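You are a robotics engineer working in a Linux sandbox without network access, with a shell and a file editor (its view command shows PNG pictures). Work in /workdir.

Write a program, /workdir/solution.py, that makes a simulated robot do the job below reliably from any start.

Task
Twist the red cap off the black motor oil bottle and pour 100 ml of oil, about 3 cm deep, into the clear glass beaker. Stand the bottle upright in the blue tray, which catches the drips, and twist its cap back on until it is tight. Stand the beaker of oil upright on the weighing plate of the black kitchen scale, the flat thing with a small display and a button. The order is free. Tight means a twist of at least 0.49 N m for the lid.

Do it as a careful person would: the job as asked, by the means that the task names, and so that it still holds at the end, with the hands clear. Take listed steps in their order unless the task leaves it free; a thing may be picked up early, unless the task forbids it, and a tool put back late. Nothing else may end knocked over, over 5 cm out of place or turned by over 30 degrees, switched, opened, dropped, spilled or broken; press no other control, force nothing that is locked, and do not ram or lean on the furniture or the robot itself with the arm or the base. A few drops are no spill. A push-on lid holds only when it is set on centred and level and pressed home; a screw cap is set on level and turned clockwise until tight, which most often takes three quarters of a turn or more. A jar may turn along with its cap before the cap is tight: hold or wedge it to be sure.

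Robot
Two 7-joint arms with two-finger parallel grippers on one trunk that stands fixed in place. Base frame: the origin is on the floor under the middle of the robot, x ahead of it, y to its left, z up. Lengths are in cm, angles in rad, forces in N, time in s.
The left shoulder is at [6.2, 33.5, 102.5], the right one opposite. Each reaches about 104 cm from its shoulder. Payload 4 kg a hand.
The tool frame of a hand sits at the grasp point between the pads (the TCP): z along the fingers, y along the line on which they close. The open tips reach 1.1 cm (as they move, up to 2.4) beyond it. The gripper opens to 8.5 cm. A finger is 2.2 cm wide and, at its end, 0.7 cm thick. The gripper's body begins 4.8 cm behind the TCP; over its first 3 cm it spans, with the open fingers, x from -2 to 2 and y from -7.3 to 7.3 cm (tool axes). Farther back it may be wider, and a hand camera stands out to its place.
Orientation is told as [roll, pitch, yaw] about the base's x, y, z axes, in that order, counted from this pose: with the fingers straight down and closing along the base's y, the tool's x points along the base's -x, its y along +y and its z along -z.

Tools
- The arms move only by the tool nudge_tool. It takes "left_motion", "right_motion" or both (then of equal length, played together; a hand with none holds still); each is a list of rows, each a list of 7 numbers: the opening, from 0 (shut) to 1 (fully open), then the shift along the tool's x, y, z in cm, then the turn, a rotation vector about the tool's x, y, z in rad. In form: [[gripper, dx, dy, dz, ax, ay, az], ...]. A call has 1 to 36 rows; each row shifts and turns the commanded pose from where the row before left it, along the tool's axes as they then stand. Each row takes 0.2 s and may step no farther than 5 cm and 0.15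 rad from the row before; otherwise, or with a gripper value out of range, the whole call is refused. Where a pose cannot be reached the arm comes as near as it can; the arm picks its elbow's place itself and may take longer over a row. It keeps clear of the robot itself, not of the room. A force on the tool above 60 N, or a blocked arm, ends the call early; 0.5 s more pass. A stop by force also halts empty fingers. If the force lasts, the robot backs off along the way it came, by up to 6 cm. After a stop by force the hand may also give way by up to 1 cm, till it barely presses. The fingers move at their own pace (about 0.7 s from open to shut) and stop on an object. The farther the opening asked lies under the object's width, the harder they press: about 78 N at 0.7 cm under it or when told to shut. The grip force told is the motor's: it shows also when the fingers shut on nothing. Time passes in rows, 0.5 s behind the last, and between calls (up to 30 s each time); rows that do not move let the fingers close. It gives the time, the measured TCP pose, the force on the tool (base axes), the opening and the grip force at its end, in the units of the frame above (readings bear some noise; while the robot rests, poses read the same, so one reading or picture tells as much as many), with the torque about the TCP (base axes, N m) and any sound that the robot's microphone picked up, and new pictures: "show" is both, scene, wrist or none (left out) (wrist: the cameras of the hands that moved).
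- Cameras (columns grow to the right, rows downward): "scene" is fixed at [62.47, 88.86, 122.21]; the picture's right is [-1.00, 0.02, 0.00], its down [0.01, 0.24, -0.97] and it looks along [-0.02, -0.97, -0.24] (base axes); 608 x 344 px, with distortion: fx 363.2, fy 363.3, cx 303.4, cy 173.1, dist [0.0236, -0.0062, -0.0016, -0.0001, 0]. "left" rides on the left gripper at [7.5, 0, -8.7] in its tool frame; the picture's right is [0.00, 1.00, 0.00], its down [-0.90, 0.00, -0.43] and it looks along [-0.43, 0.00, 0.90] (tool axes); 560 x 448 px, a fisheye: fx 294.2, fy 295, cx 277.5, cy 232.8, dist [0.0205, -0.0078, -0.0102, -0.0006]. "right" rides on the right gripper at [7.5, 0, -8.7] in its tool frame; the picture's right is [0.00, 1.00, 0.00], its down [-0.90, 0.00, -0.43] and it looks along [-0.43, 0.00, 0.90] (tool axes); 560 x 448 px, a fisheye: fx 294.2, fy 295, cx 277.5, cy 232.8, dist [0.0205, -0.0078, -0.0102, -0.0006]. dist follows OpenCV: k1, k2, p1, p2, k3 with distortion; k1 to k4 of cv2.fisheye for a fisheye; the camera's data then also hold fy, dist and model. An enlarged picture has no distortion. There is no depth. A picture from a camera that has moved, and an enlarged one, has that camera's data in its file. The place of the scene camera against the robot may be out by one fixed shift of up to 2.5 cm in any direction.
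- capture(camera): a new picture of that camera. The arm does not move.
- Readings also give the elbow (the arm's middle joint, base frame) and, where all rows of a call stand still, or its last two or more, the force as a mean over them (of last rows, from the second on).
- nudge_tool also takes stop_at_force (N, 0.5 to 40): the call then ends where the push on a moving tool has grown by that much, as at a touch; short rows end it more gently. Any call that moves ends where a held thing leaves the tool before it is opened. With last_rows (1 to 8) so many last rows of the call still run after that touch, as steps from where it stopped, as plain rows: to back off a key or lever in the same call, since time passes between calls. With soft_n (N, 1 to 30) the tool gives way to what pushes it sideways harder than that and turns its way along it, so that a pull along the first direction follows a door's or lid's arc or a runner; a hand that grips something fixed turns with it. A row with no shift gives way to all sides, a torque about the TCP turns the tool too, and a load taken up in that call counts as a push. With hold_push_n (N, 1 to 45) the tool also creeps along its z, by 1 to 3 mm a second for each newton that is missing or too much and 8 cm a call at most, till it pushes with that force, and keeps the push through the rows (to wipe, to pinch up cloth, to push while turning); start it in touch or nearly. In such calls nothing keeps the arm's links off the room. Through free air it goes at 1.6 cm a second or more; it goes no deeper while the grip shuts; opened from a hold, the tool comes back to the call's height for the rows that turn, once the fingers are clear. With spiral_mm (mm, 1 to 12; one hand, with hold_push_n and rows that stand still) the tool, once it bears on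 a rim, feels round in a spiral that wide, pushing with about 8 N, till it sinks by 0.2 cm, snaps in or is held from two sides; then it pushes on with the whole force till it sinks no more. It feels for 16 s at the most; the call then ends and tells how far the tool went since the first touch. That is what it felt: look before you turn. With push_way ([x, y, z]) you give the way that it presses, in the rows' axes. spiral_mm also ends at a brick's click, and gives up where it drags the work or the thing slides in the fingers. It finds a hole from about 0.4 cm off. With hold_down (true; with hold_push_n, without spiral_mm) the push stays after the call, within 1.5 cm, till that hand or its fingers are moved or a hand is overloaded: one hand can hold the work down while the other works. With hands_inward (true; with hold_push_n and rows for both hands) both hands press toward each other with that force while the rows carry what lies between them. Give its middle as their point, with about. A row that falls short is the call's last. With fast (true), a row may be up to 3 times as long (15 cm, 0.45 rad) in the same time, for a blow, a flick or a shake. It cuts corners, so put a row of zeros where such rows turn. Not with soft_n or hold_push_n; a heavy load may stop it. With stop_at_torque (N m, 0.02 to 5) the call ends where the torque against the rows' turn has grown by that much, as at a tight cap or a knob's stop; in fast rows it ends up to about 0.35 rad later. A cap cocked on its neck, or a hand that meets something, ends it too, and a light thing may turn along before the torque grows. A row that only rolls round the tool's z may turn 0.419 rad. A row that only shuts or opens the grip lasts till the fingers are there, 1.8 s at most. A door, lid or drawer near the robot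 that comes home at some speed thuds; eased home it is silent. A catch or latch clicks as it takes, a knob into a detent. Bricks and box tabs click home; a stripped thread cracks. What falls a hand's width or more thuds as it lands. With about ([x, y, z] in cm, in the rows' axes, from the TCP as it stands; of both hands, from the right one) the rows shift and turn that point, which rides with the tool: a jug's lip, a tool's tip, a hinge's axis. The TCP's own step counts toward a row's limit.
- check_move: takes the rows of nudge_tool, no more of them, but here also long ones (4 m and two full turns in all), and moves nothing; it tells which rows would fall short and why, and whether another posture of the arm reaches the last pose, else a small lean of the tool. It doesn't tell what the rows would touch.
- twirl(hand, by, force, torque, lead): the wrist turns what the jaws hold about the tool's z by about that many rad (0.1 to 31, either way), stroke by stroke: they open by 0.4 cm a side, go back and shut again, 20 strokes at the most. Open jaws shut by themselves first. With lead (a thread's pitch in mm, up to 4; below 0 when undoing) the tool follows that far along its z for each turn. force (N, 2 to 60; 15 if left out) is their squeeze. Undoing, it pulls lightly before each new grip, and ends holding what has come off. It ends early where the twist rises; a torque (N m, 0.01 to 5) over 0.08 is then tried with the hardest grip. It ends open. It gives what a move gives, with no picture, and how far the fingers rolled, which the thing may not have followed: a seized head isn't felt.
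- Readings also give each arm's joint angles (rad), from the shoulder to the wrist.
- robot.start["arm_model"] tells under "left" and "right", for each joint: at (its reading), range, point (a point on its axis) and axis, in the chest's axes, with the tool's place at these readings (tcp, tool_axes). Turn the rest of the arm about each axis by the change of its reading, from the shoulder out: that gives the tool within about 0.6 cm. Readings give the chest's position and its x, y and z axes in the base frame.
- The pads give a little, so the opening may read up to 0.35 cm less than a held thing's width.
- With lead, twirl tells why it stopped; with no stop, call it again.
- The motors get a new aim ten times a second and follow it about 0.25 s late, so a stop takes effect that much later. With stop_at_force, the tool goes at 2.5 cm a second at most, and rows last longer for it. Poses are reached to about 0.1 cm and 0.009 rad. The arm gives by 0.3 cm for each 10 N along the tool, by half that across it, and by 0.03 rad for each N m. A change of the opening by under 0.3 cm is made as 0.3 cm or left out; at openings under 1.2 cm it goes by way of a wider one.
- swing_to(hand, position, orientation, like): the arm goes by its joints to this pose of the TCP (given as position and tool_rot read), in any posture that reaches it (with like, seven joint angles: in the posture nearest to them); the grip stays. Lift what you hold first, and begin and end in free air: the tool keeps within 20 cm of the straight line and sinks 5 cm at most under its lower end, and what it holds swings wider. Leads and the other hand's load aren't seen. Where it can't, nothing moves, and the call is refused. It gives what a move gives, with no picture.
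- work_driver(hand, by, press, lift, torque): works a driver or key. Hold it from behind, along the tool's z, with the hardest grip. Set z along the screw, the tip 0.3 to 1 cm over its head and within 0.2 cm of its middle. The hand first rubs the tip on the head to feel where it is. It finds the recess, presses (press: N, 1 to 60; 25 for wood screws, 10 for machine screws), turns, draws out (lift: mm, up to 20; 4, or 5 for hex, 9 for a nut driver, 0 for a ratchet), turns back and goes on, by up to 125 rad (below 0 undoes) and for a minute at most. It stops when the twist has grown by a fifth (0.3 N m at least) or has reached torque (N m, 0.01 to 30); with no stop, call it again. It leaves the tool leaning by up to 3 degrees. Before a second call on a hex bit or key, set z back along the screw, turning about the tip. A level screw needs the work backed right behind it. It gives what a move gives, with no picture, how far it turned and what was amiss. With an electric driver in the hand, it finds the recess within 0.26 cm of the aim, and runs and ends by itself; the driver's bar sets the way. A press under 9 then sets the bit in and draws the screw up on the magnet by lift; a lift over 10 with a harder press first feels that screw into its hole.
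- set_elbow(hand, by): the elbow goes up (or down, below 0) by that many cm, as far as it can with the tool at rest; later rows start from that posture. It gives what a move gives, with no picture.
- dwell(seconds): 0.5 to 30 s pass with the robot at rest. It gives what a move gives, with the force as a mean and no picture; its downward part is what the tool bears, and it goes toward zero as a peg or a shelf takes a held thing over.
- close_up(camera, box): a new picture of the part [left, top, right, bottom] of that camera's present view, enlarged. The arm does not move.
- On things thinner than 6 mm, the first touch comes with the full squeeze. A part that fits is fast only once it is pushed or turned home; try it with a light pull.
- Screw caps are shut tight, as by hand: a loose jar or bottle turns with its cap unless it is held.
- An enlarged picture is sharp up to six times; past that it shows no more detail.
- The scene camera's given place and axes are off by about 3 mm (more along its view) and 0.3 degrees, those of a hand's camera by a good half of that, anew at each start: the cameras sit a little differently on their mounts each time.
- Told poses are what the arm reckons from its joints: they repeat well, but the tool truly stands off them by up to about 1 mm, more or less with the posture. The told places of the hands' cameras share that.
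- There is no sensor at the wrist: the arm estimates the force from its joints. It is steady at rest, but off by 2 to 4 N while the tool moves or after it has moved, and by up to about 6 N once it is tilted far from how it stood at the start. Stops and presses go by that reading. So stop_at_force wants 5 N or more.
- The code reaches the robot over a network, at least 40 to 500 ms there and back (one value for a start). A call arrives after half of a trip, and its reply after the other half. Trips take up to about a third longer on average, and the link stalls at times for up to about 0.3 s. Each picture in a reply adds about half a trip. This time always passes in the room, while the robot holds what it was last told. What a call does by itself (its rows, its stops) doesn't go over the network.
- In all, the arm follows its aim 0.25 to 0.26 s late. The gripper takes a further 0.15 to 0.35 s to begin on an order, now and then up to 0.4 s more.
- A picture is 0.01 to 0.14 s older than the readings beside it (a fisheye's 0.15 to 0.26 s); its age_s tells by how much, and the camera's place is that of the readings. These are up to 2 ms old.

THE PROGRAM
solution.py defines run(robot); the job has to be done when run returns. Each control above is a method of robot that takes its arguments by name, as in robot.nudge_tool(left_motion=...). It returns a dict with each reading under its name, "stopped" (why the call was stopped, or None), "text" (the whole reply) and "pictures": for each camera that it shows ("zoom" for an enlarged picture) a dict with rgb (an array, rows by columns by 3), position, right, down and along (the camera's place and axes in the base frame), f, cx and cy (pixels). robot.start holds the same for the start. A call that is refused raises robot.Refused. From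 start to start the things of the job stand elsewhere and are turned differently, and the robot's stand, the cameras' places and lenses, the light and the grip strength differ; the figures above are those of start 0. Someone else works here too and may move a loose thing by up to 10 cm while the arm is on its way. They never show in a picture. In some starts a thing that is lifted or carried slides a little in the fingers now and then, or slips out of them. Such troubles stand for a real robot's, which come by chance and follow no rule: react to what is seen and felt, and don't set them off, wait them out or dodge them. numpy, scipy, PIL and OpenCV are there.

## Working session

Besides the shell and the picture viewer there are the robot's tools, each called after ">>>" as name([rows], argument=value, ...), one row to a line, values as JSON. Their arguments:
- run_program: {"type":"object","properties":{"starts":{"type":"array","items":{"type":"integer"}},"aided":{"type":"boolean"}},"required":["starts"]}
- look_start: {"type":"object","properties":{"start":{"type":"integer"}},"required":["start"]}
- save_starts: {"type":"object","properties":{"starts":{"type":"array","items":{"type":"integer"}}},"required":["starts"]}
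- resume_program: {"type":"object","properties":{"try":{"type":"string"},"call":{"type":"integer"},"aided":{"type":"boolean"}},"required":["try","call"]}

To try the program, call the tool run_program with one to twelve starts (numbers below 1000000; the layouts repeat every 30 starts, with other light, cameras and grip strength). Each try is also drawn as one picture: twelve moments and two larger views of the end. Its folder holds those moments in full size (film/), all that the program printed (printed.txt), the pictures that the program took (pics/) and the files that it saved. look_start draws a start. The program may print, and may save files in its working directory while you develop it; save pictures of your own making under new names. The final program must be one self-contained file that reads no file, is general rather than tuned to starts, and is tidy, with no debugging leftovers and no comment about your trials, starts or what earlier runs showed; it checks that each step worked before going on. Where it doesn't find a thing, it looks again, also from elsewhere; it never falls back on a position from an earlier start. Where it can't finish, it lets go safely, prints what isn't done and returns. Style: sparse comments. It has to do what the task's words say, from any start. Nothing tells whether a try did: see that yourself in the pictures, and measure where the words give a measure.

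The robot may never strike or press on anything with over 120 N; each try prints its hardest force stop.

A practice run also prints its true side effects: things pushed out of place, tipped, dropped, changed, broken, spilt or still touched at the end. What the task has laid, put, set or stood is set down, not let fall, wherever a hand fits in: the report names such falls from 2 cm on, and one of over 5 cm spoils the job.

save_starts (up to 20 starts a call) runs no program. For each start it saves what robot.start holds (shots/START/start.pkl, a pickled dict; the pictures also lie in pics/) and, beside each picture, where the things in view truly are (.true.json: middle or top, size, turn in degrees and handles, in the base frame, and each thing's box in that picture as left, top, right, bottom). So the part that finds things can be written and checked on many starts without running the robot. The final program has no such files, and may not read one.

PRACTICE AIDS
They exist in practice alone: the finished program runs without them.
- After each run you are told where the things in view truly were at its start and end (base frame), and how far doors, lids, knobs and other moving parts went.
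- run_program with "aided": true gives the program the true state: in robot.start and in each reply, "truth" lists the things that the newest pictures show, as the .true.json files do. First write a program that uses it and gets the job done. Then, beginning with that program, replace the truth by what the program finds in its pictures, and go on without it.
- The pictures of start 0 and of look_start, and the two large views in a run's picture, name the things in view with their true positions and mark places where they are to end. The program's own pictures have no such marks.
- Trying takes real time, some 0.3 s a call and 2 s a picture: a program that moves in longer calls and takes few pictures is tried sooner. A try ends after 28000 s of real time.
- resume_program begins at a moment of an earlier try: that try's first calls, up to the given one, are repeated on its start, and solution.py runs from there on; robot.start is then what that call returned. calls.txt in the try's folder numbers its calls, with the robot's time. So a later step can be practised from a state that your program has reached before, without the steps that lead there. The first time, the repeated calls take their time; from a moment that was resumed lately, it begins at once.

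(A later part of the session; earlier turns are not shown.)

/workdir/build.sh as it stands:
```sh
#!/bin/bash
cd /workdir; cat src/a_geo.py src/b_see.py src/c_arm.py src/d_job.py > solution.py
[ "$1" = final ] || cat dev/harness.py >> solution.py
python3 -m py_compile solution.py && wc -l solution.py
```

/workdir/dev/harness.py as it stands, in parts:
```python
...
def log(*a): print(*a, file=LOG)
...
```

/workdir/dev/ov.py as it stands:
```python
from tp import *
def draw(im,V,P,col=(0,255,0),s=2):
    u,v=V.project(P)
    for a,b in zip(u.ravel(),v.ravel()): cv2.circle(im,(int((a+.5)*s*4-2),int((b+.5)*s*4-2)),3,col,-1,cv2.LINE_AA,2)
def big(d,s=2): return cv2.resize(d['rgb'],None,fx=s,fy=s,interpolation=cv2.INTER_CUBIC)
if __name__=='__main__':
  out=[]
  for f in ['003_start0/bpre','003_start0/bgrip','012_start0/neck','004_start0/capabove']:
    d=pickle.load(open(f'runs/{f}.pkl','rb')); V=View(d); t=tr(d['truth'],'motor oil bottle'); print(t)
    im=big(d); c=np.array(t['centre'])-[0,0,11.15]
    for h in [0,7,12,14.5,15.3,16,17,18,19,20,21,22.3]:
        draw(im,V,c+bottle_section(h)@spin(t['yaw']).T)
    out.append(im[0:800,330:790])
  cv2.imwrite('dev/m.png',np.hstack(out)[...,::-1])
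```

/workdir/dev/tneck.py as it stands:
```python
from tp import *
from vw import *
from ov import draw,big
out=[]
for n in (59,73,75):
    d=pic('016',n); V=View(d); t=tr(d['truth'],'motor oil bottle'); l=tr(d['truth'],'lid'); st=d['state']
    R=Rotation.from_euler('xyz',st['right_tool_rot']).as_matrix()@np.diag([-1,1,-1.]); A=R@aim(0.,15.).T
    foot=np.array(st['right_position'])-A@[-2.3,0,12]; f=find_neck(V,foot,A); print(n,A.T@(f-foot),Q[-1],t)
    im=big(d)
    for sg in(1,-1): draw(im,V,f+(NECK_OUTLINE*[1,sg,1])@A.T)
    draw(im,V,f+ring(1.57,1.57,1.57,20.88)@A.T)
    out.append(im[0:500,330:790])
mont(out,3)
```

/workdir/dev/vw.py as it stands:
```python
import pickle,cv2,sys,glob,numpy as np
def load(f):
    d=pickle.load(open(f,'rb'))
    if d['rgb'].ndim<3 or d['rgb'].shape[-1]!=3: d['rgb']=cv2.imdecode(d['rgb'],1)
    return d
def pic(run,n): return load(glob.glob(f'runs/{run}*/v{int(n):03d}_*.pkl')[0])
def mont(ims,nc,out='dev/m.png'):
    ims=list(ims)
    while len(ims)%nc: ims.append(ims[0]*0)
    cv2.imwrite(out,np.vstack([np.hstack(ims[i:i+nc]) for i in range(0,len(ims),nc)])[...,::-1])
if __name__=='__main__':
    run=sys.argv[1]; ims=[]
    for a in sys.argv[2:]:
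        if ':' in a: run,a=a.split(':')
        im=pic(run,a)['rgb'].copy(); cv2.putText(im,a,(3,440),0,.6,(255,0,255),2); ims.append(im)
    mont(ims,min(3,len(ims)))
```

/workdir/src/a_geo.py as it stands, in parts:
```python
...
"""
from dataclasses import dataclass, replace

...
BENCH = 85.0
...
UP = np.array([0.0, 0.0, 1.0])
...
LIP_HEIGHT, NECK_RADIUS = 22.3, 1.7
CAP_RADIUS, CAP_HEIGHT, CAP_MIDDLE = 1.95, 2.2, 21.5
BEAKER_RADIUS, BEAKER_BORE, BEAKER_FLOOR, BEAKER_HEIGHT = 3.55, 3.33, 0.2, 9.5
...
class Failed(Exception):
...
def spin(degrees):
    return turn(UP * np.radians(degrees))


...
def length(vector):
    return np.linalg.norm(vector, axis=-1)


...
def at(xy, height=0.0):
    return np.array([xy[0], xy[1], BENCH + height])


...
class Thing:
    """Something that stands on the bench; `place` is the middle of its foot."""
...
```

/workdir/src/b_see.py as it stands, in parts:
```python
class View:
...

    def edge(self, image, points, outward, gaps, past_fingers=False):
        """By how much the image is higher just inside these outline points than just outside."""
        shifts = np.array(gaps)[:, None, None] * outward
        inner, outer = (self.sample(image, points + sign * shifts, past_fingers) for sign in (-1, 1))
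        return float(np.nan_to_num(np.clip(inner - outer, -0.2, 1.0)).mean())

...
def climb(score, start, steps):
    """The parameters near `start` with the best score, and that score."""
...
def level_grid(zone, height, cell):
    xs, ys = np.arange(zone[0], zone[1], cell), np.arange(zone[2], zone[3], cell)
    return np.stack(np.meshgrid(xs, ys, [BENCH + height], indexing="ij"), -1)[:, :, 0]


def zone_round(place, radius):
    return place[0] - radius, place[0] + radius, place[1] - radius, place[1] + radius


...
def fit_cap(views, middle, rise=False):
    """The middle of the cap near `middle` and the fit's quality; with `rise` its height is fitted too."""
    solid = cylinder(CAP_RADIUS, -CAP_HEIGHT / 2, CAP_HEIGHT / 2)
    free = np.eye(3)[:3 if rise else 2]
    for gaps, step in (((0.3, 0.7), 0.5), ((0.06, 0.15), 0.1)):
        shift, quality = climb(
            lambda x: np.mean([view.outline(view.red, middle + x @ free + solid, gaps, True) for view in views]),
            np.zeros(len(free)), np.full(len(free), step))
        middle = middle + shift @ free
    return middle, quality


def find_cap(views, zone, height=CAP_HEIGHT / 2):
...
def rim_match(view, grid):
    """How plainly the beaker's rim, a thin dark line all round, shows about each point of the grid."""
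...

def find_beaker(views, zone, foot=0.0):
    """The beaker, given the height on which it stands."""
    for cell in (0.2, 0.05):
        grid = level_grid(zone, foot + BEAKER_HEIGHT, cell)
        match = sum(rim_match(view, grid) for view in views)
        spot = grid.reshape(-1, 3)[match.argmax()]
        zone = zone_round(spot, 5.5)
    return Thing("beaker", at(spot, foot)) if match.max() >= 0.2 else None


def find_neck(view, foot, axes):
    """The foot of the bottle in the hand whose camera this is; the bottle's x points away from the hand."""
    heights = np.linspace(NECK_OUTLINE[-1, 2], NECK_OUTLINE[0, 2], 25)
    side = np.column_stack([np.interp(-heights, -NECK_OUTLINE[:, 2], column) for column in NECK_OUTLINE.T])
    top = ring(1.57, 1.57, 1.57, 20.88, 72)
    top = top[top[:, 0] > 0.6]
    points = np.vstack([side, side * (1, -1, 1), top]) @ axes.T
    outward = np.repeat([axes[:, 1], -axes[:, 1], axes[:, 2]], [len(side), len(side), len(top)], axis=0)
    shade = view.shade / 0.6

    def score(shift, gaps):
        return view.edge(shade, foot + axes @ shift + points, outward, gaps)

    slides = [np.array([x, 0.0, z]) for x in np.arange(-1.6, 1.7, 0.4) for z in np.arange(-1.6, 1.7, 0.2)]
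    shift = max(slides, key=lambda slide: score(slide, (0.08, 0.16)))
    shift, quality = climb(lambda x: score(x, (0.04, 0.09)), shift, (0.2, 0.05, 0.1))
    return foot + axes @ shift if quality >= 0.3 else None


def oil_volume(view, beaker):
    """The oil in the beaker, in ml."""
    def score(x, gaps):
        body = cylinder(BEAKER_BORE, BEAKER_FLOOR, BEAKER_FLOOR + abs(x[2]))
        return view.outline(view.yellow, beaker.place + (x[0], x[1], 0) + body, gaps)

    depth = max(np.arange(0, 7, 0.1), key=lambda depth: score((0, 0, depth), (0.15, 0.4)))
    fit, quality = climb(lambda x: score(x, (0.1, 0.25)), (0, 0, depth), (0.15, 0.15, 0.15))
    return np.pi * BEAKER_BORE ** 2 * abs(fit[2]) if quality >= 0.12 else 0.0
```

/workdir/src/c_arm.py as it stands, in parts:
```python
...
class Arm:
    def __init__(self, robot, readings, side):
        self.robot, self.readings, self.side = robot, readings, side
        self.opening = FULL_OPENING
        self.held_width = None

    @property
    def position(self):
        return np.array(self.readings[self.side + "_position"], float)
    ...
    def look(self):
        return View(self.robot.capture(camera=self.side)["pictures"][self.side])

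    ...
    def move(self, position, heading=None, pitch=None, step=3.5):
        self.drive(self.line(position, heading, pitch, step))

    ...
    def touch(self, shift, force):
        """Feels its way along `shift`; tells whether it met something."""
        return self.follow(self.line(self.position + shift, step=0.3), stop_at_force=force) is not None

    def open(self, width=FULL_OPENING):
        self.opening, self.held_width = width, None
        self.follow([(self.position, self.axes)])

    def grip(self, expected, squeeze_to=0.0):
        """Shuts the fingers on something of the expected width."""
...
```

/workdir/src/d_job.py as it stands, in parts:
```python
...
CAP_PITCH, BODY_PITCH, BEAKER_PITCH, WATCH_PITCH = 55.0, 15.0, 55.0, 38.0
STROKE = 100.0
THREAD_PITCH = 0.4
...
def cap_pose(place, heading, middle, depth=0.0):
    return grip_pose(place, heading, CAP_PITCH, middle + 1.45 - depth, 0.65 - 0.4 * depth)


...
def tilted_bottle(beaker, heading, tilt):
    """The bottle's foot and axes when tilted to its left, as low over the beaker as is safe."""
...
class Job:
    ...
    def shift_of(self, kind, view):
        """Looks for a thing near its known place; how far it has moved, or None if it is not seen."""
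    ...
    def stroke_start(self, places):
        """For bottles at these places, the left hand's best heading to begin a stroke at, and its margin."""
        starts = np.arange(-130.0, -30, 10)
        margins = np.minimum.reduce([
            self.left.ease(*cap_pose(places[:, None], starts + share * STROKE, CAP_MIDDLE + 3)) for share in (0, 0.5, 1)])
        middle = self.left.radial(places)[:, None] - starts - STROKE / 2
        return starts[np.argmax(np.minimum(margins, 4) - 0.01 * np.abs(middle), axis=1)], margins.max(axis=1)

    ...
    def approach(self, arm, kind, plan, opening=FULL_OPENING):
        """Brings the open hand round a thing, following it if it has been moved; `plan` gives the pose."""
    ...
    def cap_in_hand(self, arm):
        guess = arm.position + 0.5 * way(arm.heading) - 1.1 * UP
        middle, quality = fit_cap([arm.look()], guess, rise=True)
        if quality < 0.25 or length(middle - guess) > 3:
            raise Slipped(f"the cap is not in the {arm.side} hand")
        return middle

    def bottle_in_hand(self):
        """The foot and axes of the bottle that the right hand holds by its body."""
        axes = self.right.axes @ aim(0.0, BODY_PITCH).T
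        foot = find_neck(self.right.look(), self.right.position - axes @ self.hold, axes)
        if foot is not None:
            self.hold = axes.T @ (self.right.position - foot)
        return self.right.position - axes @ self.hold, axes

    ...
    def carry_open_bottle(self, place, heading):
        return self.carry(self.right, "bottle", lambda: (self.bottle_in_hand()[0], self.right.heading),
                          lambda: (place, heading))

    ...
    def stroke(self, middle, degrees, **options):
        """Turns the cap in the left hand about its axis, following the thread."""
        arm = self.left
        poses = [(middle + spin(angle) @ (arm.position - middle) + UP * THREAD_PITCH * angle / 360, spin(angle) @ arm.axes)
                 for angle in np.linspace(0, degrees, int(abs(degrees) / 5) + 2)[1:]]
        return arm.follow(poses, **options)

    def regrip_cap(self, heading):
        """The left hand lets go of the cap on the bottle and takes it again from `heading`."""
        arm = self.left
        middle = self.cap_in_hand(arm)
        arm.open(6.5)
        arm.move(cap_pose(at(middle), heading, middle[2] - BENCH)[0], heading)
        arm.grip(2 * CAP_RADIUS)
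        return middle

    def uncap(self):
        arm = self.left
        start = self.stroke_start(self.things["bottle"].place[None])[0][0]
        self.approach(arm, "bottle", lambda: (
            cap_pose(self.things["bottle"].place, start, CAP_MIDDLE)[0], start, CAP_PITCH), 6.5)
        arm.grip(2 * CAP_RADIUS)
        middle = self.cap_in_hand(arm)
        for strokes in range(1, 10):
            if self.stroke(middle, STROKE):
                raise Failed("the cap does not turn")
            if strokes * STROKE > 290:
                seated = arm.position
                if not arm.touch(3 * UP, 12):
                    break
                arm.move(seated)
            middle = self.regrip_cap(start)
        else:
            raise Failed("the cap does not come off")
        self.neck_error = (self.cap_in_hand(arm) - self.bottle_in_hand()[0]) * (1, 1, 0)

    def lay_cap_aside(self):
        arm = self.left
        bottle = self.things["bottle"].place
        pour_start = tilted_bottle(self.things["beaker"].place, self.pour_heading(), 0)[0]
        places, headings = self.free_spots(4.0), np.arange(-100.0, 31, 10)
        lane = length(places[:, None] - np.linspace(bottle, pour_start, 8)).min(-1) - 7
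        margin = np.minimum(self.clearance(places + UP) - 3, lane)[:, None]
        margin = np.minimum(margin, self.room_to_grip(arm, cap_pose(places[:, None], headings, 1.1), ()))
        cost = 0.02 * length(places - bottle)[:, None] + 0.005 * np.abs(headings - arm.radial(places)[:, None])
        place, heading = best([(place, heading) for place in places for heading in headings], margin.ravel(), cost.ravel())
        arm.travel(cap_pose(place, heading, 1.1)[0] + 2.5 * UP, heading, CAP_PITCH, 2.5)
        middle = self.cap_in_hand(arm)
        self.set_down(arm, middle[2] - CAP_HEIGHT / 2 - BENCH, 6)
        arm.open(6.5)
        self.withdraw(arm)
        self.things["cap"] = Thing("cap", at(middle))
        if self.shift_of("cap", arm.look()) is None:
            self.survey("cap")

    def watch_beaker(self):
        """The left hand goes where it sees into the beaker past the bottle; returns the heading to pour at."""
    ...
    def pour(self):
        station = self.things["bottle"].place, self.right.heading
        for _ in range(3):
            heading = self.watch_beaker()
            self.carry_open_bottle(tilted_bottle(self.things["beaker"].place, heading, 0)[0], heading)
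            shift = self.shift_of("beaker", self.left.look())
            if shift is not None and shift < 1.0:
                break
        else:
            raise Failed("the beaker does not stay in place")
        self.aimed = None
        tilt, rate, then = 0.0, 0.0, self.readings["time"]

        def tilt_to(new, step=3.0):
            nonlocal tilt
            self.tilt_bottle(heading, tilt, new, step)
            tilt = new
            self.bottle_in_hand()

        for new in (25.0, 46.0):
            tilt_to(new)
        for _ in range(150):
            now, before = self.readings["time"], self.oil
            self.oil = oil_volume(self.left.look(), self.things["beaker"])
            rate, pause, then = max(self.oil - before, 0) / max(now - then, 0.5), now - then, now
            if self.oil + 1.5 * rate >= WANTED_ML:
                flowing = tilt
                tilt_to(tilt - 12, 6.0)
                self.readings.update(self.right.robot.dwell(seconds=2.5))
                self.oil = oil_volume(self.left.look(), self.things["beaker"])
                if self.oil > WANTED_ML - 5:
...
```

View /workdir/dev/m.png

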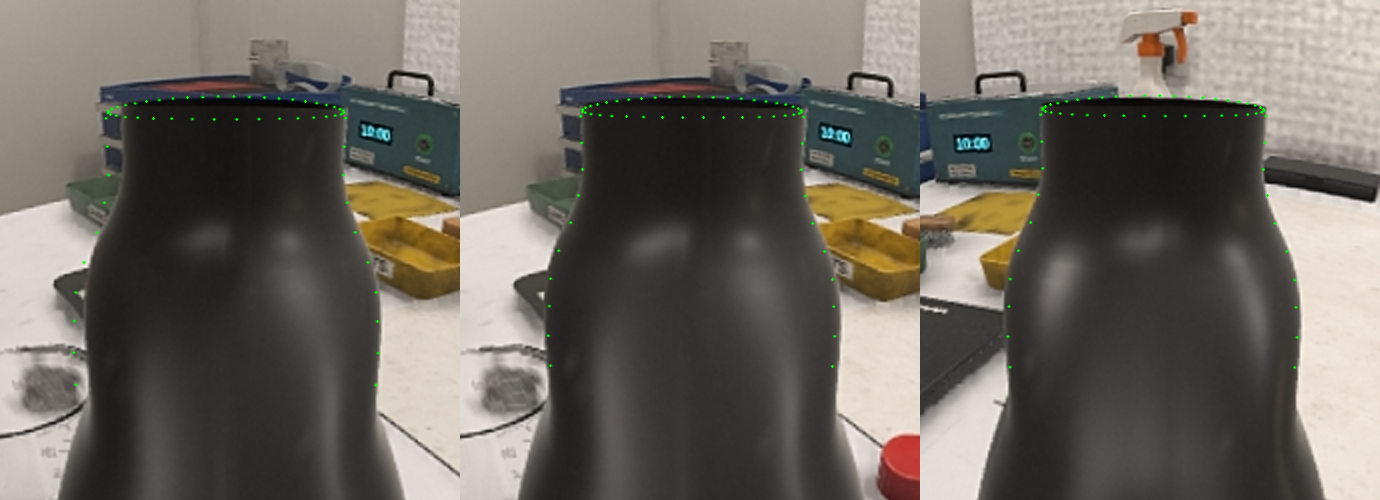

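```bash
cd /workdir && cat > dev/ed.py <<'E'
def sub(f,a,b):
    p=f'/workdir/src/{f}.py' if '/' not in f else f; s=open(p).read()
    assert s.count(a)==1,(f,s.count(a),a)
    open(p,'w').write(s.replace(a,b))
def span(f,a,z,b):
    p=f'/workdir/src/{f}.py' if '/' not in f else f; s=open(p).read()
    assert s.count(a)==1,(f,s.count(a),a)
    i=s.index(a); j=s.index(z,i+1) if z else len(s)
    open(p,'w').write(s[:i]+b+s[j:])
E
cd dev && python3 - <<'E'
from ed import *
sub('a_geo','CAP_RADIUS, CAP_HEIGHT, CAP_MIDDLE = 1.95, 2.2, 21.5','CAP_RADIUS, CAP_HEIGHT, CAP_MIDDLE = 1.92, 2.2, 21.55')
span('b_see','def find_beaker','def find_neck','''def find_beaker(views, zone, foot=0.0):
    """The beaker, given the height on which it stands; a faint rim counts only in the zone's middle."""
    expected = np.reshape(zone, (2, 2)).mean(1)
    for cell in (0.2, 0.05):
        grid = level_grid(zone, foot + BEAKER_HEIGHT, cell)
        match = sum(rim_match(view, grid) for view in views) + 0.16 * (length(grid[..., :2] - expected) < 1)
        spot = grid.reshape(-1, 3)[match.argmax()]
        zone = zone_round(spot, 5.5)
    return Thing("beaker", at(spot, foot)) if match.max() >= 0.37 * np.sqrt(len(views)) else None


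''')
span('b_see','    shade = view.shade / 0.6','def oil_volume','''
    def score(shift, gaps, contrast):
        return view.edge(view.shade, foot + axes @ shift + points, outward, gaps, limit=contrast)

    slides = itertools.product(np.arange(-1.6, 1.7, 0.2), (-0.2, -0.1, 0, 0.1, 0.2), np.arange(-1.6, 1.7, 0.16))
    shift = max(slides, key=lambda slide: score(slide, (0.08,), 0.4))
    quality = score(shift, (0.08,), 0.4) / 0.4
    shift = climb(lambda x: score(x, (0.02, 0.04), 1.0), shift, (0.15, 0.04, 0.06))[0]
    return foot + axes @ shift if quality >= 0.5 else None


''')
sub('b_see','def edge(self, image, points, outward, gaps, past_fingers=False):','def edge(self, image, points, outward, gaps, past_fingers=False, limit=1.0):')
sub('b_see','np.clip(inner - outer, -0.2, 1.0)','np.clip(inner - outer, -0.2 * limit, limit)')
sub('a_geo','from dataclasses','import itertools\nfrom dataclasses')
sub('c_arm','        self.held_width = None\n\n    @property','        self.held_width = None\n        self.sight_error = np.zeros(3)\n\n    @property')
sub('d_job','STROKE = 100.0','STROKE = 105.0')
sub('d_job','        return middle\n\n    def bottle_in_hand','        return middle - spin(arm.heading) @ arm.sight_error\n\n    def bottle_in_hand')
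span('d_job','    def regrip_cap','    def lay_cap_aside','''    def grip_cap(self, middle, heading):
        """The left hand swings open round the cap on the bottle to `heading` and grips it."""
        arm = self.left
        arm.open(6.5)
        arm.move(cap_pose(at(middle), heading, middle[2] - BENCH)[0], heading)
        middle = self.cap_in_hand(arm)
        arm.move(cap_pose(at(middle), heading, middle[2] - BENCH)[0], heading)
        arm.grip(2 * CAP_RADIUS)
        return middle

    def uncap(self):
        arm = self.left
        start = self.stroke_start(self.things["bottle"].place[None])[0][0]
        self.approach(arm, "bottle", lambda: (
            cap_pose(self.things["bottle"].place, start + STROKE, CAP_MIDDLE)[0], start + STROKE, CAP_PITCH), 6.5)
        # seen from both ends of the stroke, the camera's error turns with the hand and the cap stays put
        first, first_axes = self.cap_in_hand(arm), spin(arm.heading)
        arm.move(cap_pose(at(first), start, CAP_MIDDLE)[0], start)
        second, second_axes = self.cap_in_hand(arm), spin(arm.heading)
        level = np.linalg.solve((first_axes - second_axes)[:2, :2], (first - second)[:2])
        arm.sight_error = arm.sight_error + (*level, (first + second)[2] / 2 - BENCH - CAP_MIDDLE)
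        middle = self.cap_in_hand(arm)
        self.neck_error = (middle - self.bottle_in_hand()[0]) * (1, 1, 0)
        for strokes in range(1, 10):
            middle = self.grip_cap(middle, start)
            if self.stroke(middle, STROKE):
                raise Failed("the cap does not turn")
            if strokes >= 3:
                seated = arm.position
                if not arm.touch(3 * UP, 12):
                    print("neck", self.neck_error, (self.cap_in_hand(arm) - self.bottle_in_hand()[0]), arm.sight_error)
                    return
                arm.move(seated)
        raise Failed("the cap does not come off")

''')
sub('d_job','''            middle = self.regrip_cap(start)
        else:
            raise Failed("the cap does not come tight")''','''            middle = self.grip_cap(middle, start)
        else:
            raise Failed("the cap does not come tight")''')
span('d_job','        for _ in range(3):\n            heading = self.watch_beaker()','        self.aimed = None','''        heading = self.watch_beaker()
        self.carry_open_bottle(tilted_bottle(self.things["beaker"].place, heading, 0)[0], heading)
''')
sub('d_job','''        for new in (25.0, 46.0):
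            tilt_to(new)
''','''        for new in (25.0, 46.0):
            tilt_to(new)
            self.shift_of("beaker", self.left.look())
''')
E
cd /workdir; cat > dev/lg.sh <<'E'
#!/bin/bash
# compact log view: lg.sh RUN [grep pattern]
f=$(ls -d /workdir/runs/$1* | head -1)/log.txt
grep -v -E '>(travel|park|withdraw|rise)[> ]' $f | sed -E 's/ q\[[^]]*\]//; s/[a-z_]+>//g; s/ +/ /g; s/\[ /[/g; s/\. / /g; s/\.\]/]/g; s/stopped in //; s/\((left|right) hand\)//' | cut -c1-${W:-150}
E
chmod +x dev/lg.sh; python3 dev/tneck.py | cut -c1-60; ./build.sh
```

```text
59 [ 0.44 -0.14 -0.28] 0.3737879693508148 {'name': 'motor oi
73 [ 0.18 -0.06 -0.25] 0.36390501260757446 {'name': 'motor o
75 [ 0.03 -0.03 -0.25] 0.4749751091003418 {'name': 'motor oi
1122 solution.py
```

>>> run_program(starts=[0], aided=true)

```text
start 0: the program ran to its end; ended at 314 s after 243 calls; force stops 0; side effects: oil bottle/cap on the floor; oil bottle is still touched; picture: runs/017_start0/film.png
truly, at the start (base frame, cm): motor oil bottle middle [70.5, -3.1, 96.1], turned -178.0 degrees; lab beaker middle [60.2, 7.7, 89.7], turned 157.0 degrees; bolt tray top [69.9, -37.9, 85.4], turned -149.0 degrees; kitchen scale pan top [81.8, 30.4, 86.8], turned -90.0 degrees; lid middle [70.5, -3.1, 106.5], turned -178.0 degrees
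truly, at the end (base frame, cm): motor oil bottle middle [61.0, -5.9, 96.2], turned -120.0 degrees; lab beaker middle [60.2, 7.7, 89.7], turned 157.0 degrees; bolt tray top [69.9, -37.9, 85.4], turned -149.0 degrees; kitchen scale pan top [81.8, 30.4, 86.8], turned -90.0 degrees; blue bolt tray middle [69.9, -37.9, 87.1], turned -149.0 degrees; kitchen scale tare button middle [71.4, 24.9, 86.9], slid to -0.0 (shut 0.0, open 0.2); kitchen scale middle [80.0, 30.4, 85.9], turned -90.0 degrees
truly, parts that move: kitchen scale tare button slides from 0 (shut) to 2 (open) mm: -0 at the start, -0 to -0 on the way, -0 at the end; vice jaw slides from 0 (shut) to 80 (open) mm: 0 at the start, 0 to 0 on the way, 0 at the end; vice screw bar turns from 0 (shut) to 200 (open) degrees: 0 at the start, 0 to 0 on the way, 0 at the end
neck [0.12 0.53 0.  ] [-0.04 -0.03 24.89] [0.17 0.16 0.15]
recap None 105.61980945465689 [ 60.72  -4.98 109.82] [0.04, -0.41, -0.02]
Traceback (most recent call last):
  File "solution.py", line 1120, in run
    try: _run(spy)
         ~~~~^^^^^
  File "solution.py", line 1061, in run
    step()
    ~~~~^^
  File "solution.py", line 1009, in recap
    middle = self.grip_cap(middle, start)
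  File "solution.py", line 859, in grip_cap
    arm.grip(2 * CAP_RADIUS)
    ~~~~~~~~^^^^^^^^^^^^^^^^
  File "solution.py", line 515, in grip
    raise Failed(f"the {self.side} hand shut on {width:.1f} cm instead of {expected:.1f} cm")
<run_path>.Failed: the left hand shut on 2.6 cm instead of 3.8 cm
```

```bash
cd /workdir && wc -l src/*.py dev/harness.py && cat src/a_geo.py src/c_arm.py
```

```text
  128 src/a_geo.py
  251 src/b_see.py
  139 src/c_arm.py
  543 src/d_job.py
   61 dev/harness.py
 1122 total
"""Pours 100 ml of motor oil into the beaker, recaps the bottle, and stands both in their places.

The right hand carries and pours the bottle; the left works the cap, watches the oil and carries
the beaker. Lengths are in cm; headings, pitches, yaws and tilts are in degrees.
"""
import itertools
from dataclasses import dataclass, replace

import cv2
import numpy as np
from scipy.ndimage import map_coordinates
from scipy.optimize import minimize
from scipy.spatial.transform import Rotation

BENCH = 85.0
WORK_ZONE = (36.0, 96.0, -62.0, 46.0)
MAP_ZONE = (25.0, 105.0, -70.0, 70.0)
UP = np.array([0.0, 0.0, 1.0])

# the neck's outline as the hand that holds the bottle sees it: depth, half width, height
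NECK_OUTLINE = np.array([
    (-0.3, 1.57, 20.8), (-0.3, 1.58, 20.4), (-0.3, 1.59, 20.0), (-0.3, 1.68, 19.6), (-0.4, 1.81, 19.2),
    (-0.53, 2.01, 18.8), (-0.67, 2.15, 18.4), (-0.8, 2.19, 18.0), (-1.03, 2.21, 17.6), (-1.27, 2.18, 17.2)])
LIP_HEIGHT, NECK_RADIUS = 22.3, 1.7
CAP_RADIUS, CAP_HEIGHT, CAP_MIDDLE = 1.92, 2.2, 21.55
BEAKER_RADIUS, BEAKER_BORE, BEAKER_FLOOR, BEAKER_HEIGHT = 3.55, 3.33, 0.2, 9.5
PLATE_OFFSET = 1.8

# half length, half width, corner radius, height
SIZES = {
    "bottle": (5.85, 2.85, 1.8, 22.6),
    "beaker": (3.8, 3.8, 3.8, BEAKER_HEIGHT),
    "cap": (CAP_RADIUS, CAP_RADIUS, CAP_RADIUS, CAP_HEIGHT),
    "tray": (10.0, 6.5, 1.0, 4.0),
    "scale": (11.0, 8.5, 1.5, 1.8),
}


class Failed(Exception):
    pass


def turn(vector):
    return Rotation.from_rotvec(vector).as_matrix()


def turn_of(matrix):
    return Rotation.from_matrix(matrix).as_rotvec()


def spin(degrees):
    return turn(UP * np.radians(degrees))


def way(heading):
    heading = np.radians(heading)
    return np.stack([np.cos(heading), np.sin(heading), 0 * heading], -1)


def aim(heading, pitch):
    """Tool axes, as columns, for fingers that point along `heading`, dipped by `pitch`, the camera on top."""
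    z = way(heading) * np.cos(np.radians(pitch)) - UP * np.sin(np.radians(pitch))
    y = way(heading - 90.0)
    return np.stack([np.cross(y, z), y, z], -1)


def bearing(vector):
    return np.degrees(np.arctan2(vector[..., 1], vector[..., 0]))


def wrap(degrees, period=360.0):
    return (degrees + period / 2) % period - period / 2


def length(vector):
    return np.linalg.norm(vector, axis=-1)


def smooth(share):
    return share * share * (3 - 2 * share)


def at(xy, height=0.0):
    return np.array([xy[0], xy[1], BENCH + height])


def ring(half_x, half_y, corner, height, count=40):
    """Points round a level rectangle with rounded corners."""
    angle = (np.arange(count) + 0.5) * 2 * np.pi / count
    cos, sin = np.cos(angle), np.sin(angle)
    return np.column_stack([np.sign(cos) * (half_x - corner) + corner * cos,
                            np.sign(sin) * (half_y - corner) + corner * sin, np.full(count, height)])


def cylinder(radius, low, high):
    return np.vstack([ring(radius, radius, radius, height) for height in (low, high)])


def bottle_halves(height):
    """Half the bottle's width and half its thickness at a height."""
    narrowed = smooth(np.clip((height - 14.7) / 5.7, 0, 1))
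    return 5.85 - 4.2 * narrowed, 2.85 - 1.2 * narrowed


def bottle_body():
    angle = np.linspace(0, 2 * np.pi, 40, endpoint=False)
    section = np.column_stack([np.cos(angle), np.sin(angle)])
    section = np.sign(section) * np.sqrt(np.abs(section))
    return np.vstack([np.column_stack([section * bottle_halves(height), np.full(len(angle), height)])
                      for height in (0.4, 14.7, 15.5, 16.3, 18.0)])


@dataclass
class Thing:
    """Something that stands on the bench; `place` is the middle of its foot."""
    kind: str
    place: np.ndarray
    yaw: float = 0.0

    def distance(self, points):
        half_x, half_y, corner, height = SIZES[self.kind]
        local = (points - self.place) @ spin(self.yaw)
        beyond = np.abs(local[..., :2]) - (half_x - corner, half_y - corner)
        side = length(np.maximum(beyond, 0)) + np.minimum(beyond.max(-1), 0) - corner
        above = local[..., 2] - height
        return np.hypot(np.maximum(side, 0), np.maximum(above, 0)) + np.minimum(np.maximum(side, above), 0)


FULL_OPENING = 8.5
TRAVEL_HEIGHT = 29.0
SHOULDERS = {"left": np.array([6.2, 33.5, 102.5]), "right": np.array([6.2, -33.5, 102.5])}
UPPER_ARM, FOREARM, WRIST_TO_TCP = 42.1, 31.4, 31.0
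WRIST_BENT_DOWN = [0.3, 0.0, -0.2, 1.4, 0.0, 1.3, -0.3]
WRIST_BENT_UP = [0.0, 0.7, 0.0, 2.0, 0.0, -1.0, 0.0]
TOOL_AT_ZERO = np.diag([-1.0, 1.0, -1.0])

# balls that enclose the open hand: x, y, z in the tool frame, and radius
HAND = np.array([
    (0, 4.9, 0.5, 1.4), (0, -4.9, 0.5, 1.4), (0, 5.7, -2.8, 1.6), (0, -5.7, -2.8, 1.6), (0, 5.2, -6.3, 2.2),
    (0, -5.2, -6.3, 2.2), (0, 0, -8, 3.2), (0, 0, -12, 4.2), (0, 0, -18, 4.7), (0, 0, -25, 4.7),
    (0, 0, -31, 4.7), (7.5, 0, -9.8, 2.6), (-5.5, 0, -12, 3.2), (6, 0, -17, 3.2)])


class Slipped(Failed):
    pass


class Arm:
    def __init__(self, robot, readings, side):
        self.robot, self.readings, self.side = robot, readings, side
        self.opening = FULL_OPENING
        self.held_width = None
        self.sight_error = np.zeros(3)

    @property
    def position(self):
        return np.array(self.readings[self.side + "_position"], float)

    @property
    def axes(self):
        return Rotation.from_euler("xyz", self.readings[self.side + "_tool_rot"]).as_matrix() @ TOOL_AT_ZERO

    @property
    def heading(self):
        return wrap(bearing(self.axes[:, 1]) + 90)

    @property
    def pitch(self):
        return np.degrees(np.arctan2(-self.axes[2, 2], self.axes[2, 0]))

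    @property
    def width(self):
        return self.readings[self.side + "_width"]

    def radial(self, place):
        return bearing(place - SHOULDERS[self.side])

    def ease(self, tcp, axes):
        """How far, in about cm, these poses lie within the arm's reach and its wrist's range."""
        wrist = tcp - WRIST_TO_TCP * axes[..., 2]
        span = wrist - SHOULDERS[self.side]
        distance = length(span)[..., None]
        along = span / distance
        upward = UP - along * along[..., 2:]
        upward /= length(upward)[..., None]
        to_elbow = (UPPER_ARM ** 2 - FOREARM ** 2 + distance ** 2) / (2 * distance)
        forearm = span - to_elbow * along - np.sqrt(np.maximum(UPPER_ARM ** 2 - to_elbow ** 2, 0)) * upward
        bend = np.arccos(np.clip((forearm * axes[..., 2]).sum(-1) / FOREARM, -1, 1))
        return np.minimum.reduce([distance[..., 0] - 29.5, 71 - distance[..., 0], 20 * (2 - bend), wrist[..., 0] - 18])

    def look(self):
        return View(self.robot.capture(camera=self.side)["pictures"][self.side])

    def follow(self, poses, start=None, **options):
        """Goes through the (position, axes) poses; returns why the arm was stopped, or None."""
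        position, axes = start or (self.position, self.axes)
        rows = []
        for next_position, next_axes in poses:
            shift, rotation = axes.T @ (next_position - position), turn_of(axes.T @ next_axes)
            parts = int(max(length(shift) / 4.8, length(rotation) / 0.145)) + 1
            for part in range(parts):
                step = turn(-rotation * part / parts) @ shift / parts
                rows.append([float(x) for x in (self.opening / FULL_OPENING, *step, *rotation / parts)])
            position, axes = next_position, next_axes
        for first in range(0, len(rows), 36):
            reply = self.robot.nudge_tool(**{self.side + "_motion": rows[first:first + 36]}, **options)
            self.readings.update(reply)
            if self.held_width and self.width < self.held_width - 0.6:
                self.held_width = None
                raise Slipped(f"something slipped out of the {self.side} hand")
            if reply["stopped"]:
                return reply["stopped"]
        return None

    def line(self, position, heading=None, pitch=None, step=3.5):
        here = np.array([*self.position, self.heading, self.pitch])
        there = np.array([*position, here[3] if heading is None else heading, here[4] if pitch is None else pitch])
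        change = there - here
        count = int(max(length(change[:3]) / step, length(change[3:]) / 6)) + 1
        return [(x[:3], aim(x[3], x[4])) for x in np.linspace(here, there, count + 1)[1:]]

    def drive(self, poses, **options):
        """Follows poses that have to be reached."""
        stopped = self.follow(poses, **options)
        position, axes = poses[-1]
        if stopped or length(self.position - position) > 1.2 or length(turn_of(self.axes.T @ axes)) > 0.08:
            raise Failed(f"the {self.side} arm did not get through: {stopped or 'out of reach'}")

    def move(self, position, heading=None, pitch=None, step=3.5):
        self.drive(self.line(position, heading, pitch, step))

    def rise(self, height=TRAVEL_HEIGHT):
        if self.position[2] < BENCH + height - 1:
            self.move(at(self.position, height))

    def travel(self, position, heading, pitch, step=3.5):
        """Moves up, across over all that stands on the bench, and down."""
        if length(self.position - position) > 3 or abs(self.heading - heading) > 15:
            self.rise()
            self.move(at(position, max(TRAVEL_HEIGHT, position[2] - BENCH)), heading, pitch, step)
        self.move(position, heading, pitch, step)

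    def swing(self, position, heading, pitch, like):
        orientation = Rotation.from_matrix(aim(heading, pitch) @ TOOL_AT_ZERO).as_euler("xyz")
        self.readings.update(self.robot.swing_to(hand=self.side, position=[float(x) for x in position],
                                                 orientation=orientation.tolist(), like=like))
        if length(self.position - position) > 1.2:
            raise Failed(f"the {self.side} arm did not get through its swing")

    def touch(self, shift, force):
        """Feels its way along `shift`; tells whether it met something."""
        return self.follow(self.line(self.position + shift, step=0.3), stop_at_force=force) is not None

    def open(self, width=FULL_OPENING):
        self.opening, self.held_width = width, None
        self.follow([(self.position, self.axes)])

    def grip(self, expected, squeeze_to=0.0):
        """Shuts the fingers on something of the expected width."""
        self.open(squeeze_to)
        if abs(self.width - expected) > 0.45:
            width = self.width
            self.open()
            raise Failed(f"the {self.side} hand shut on {width:.1f} cm instead of {expected:.1f} cm")
        self.held_width = self.width
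```

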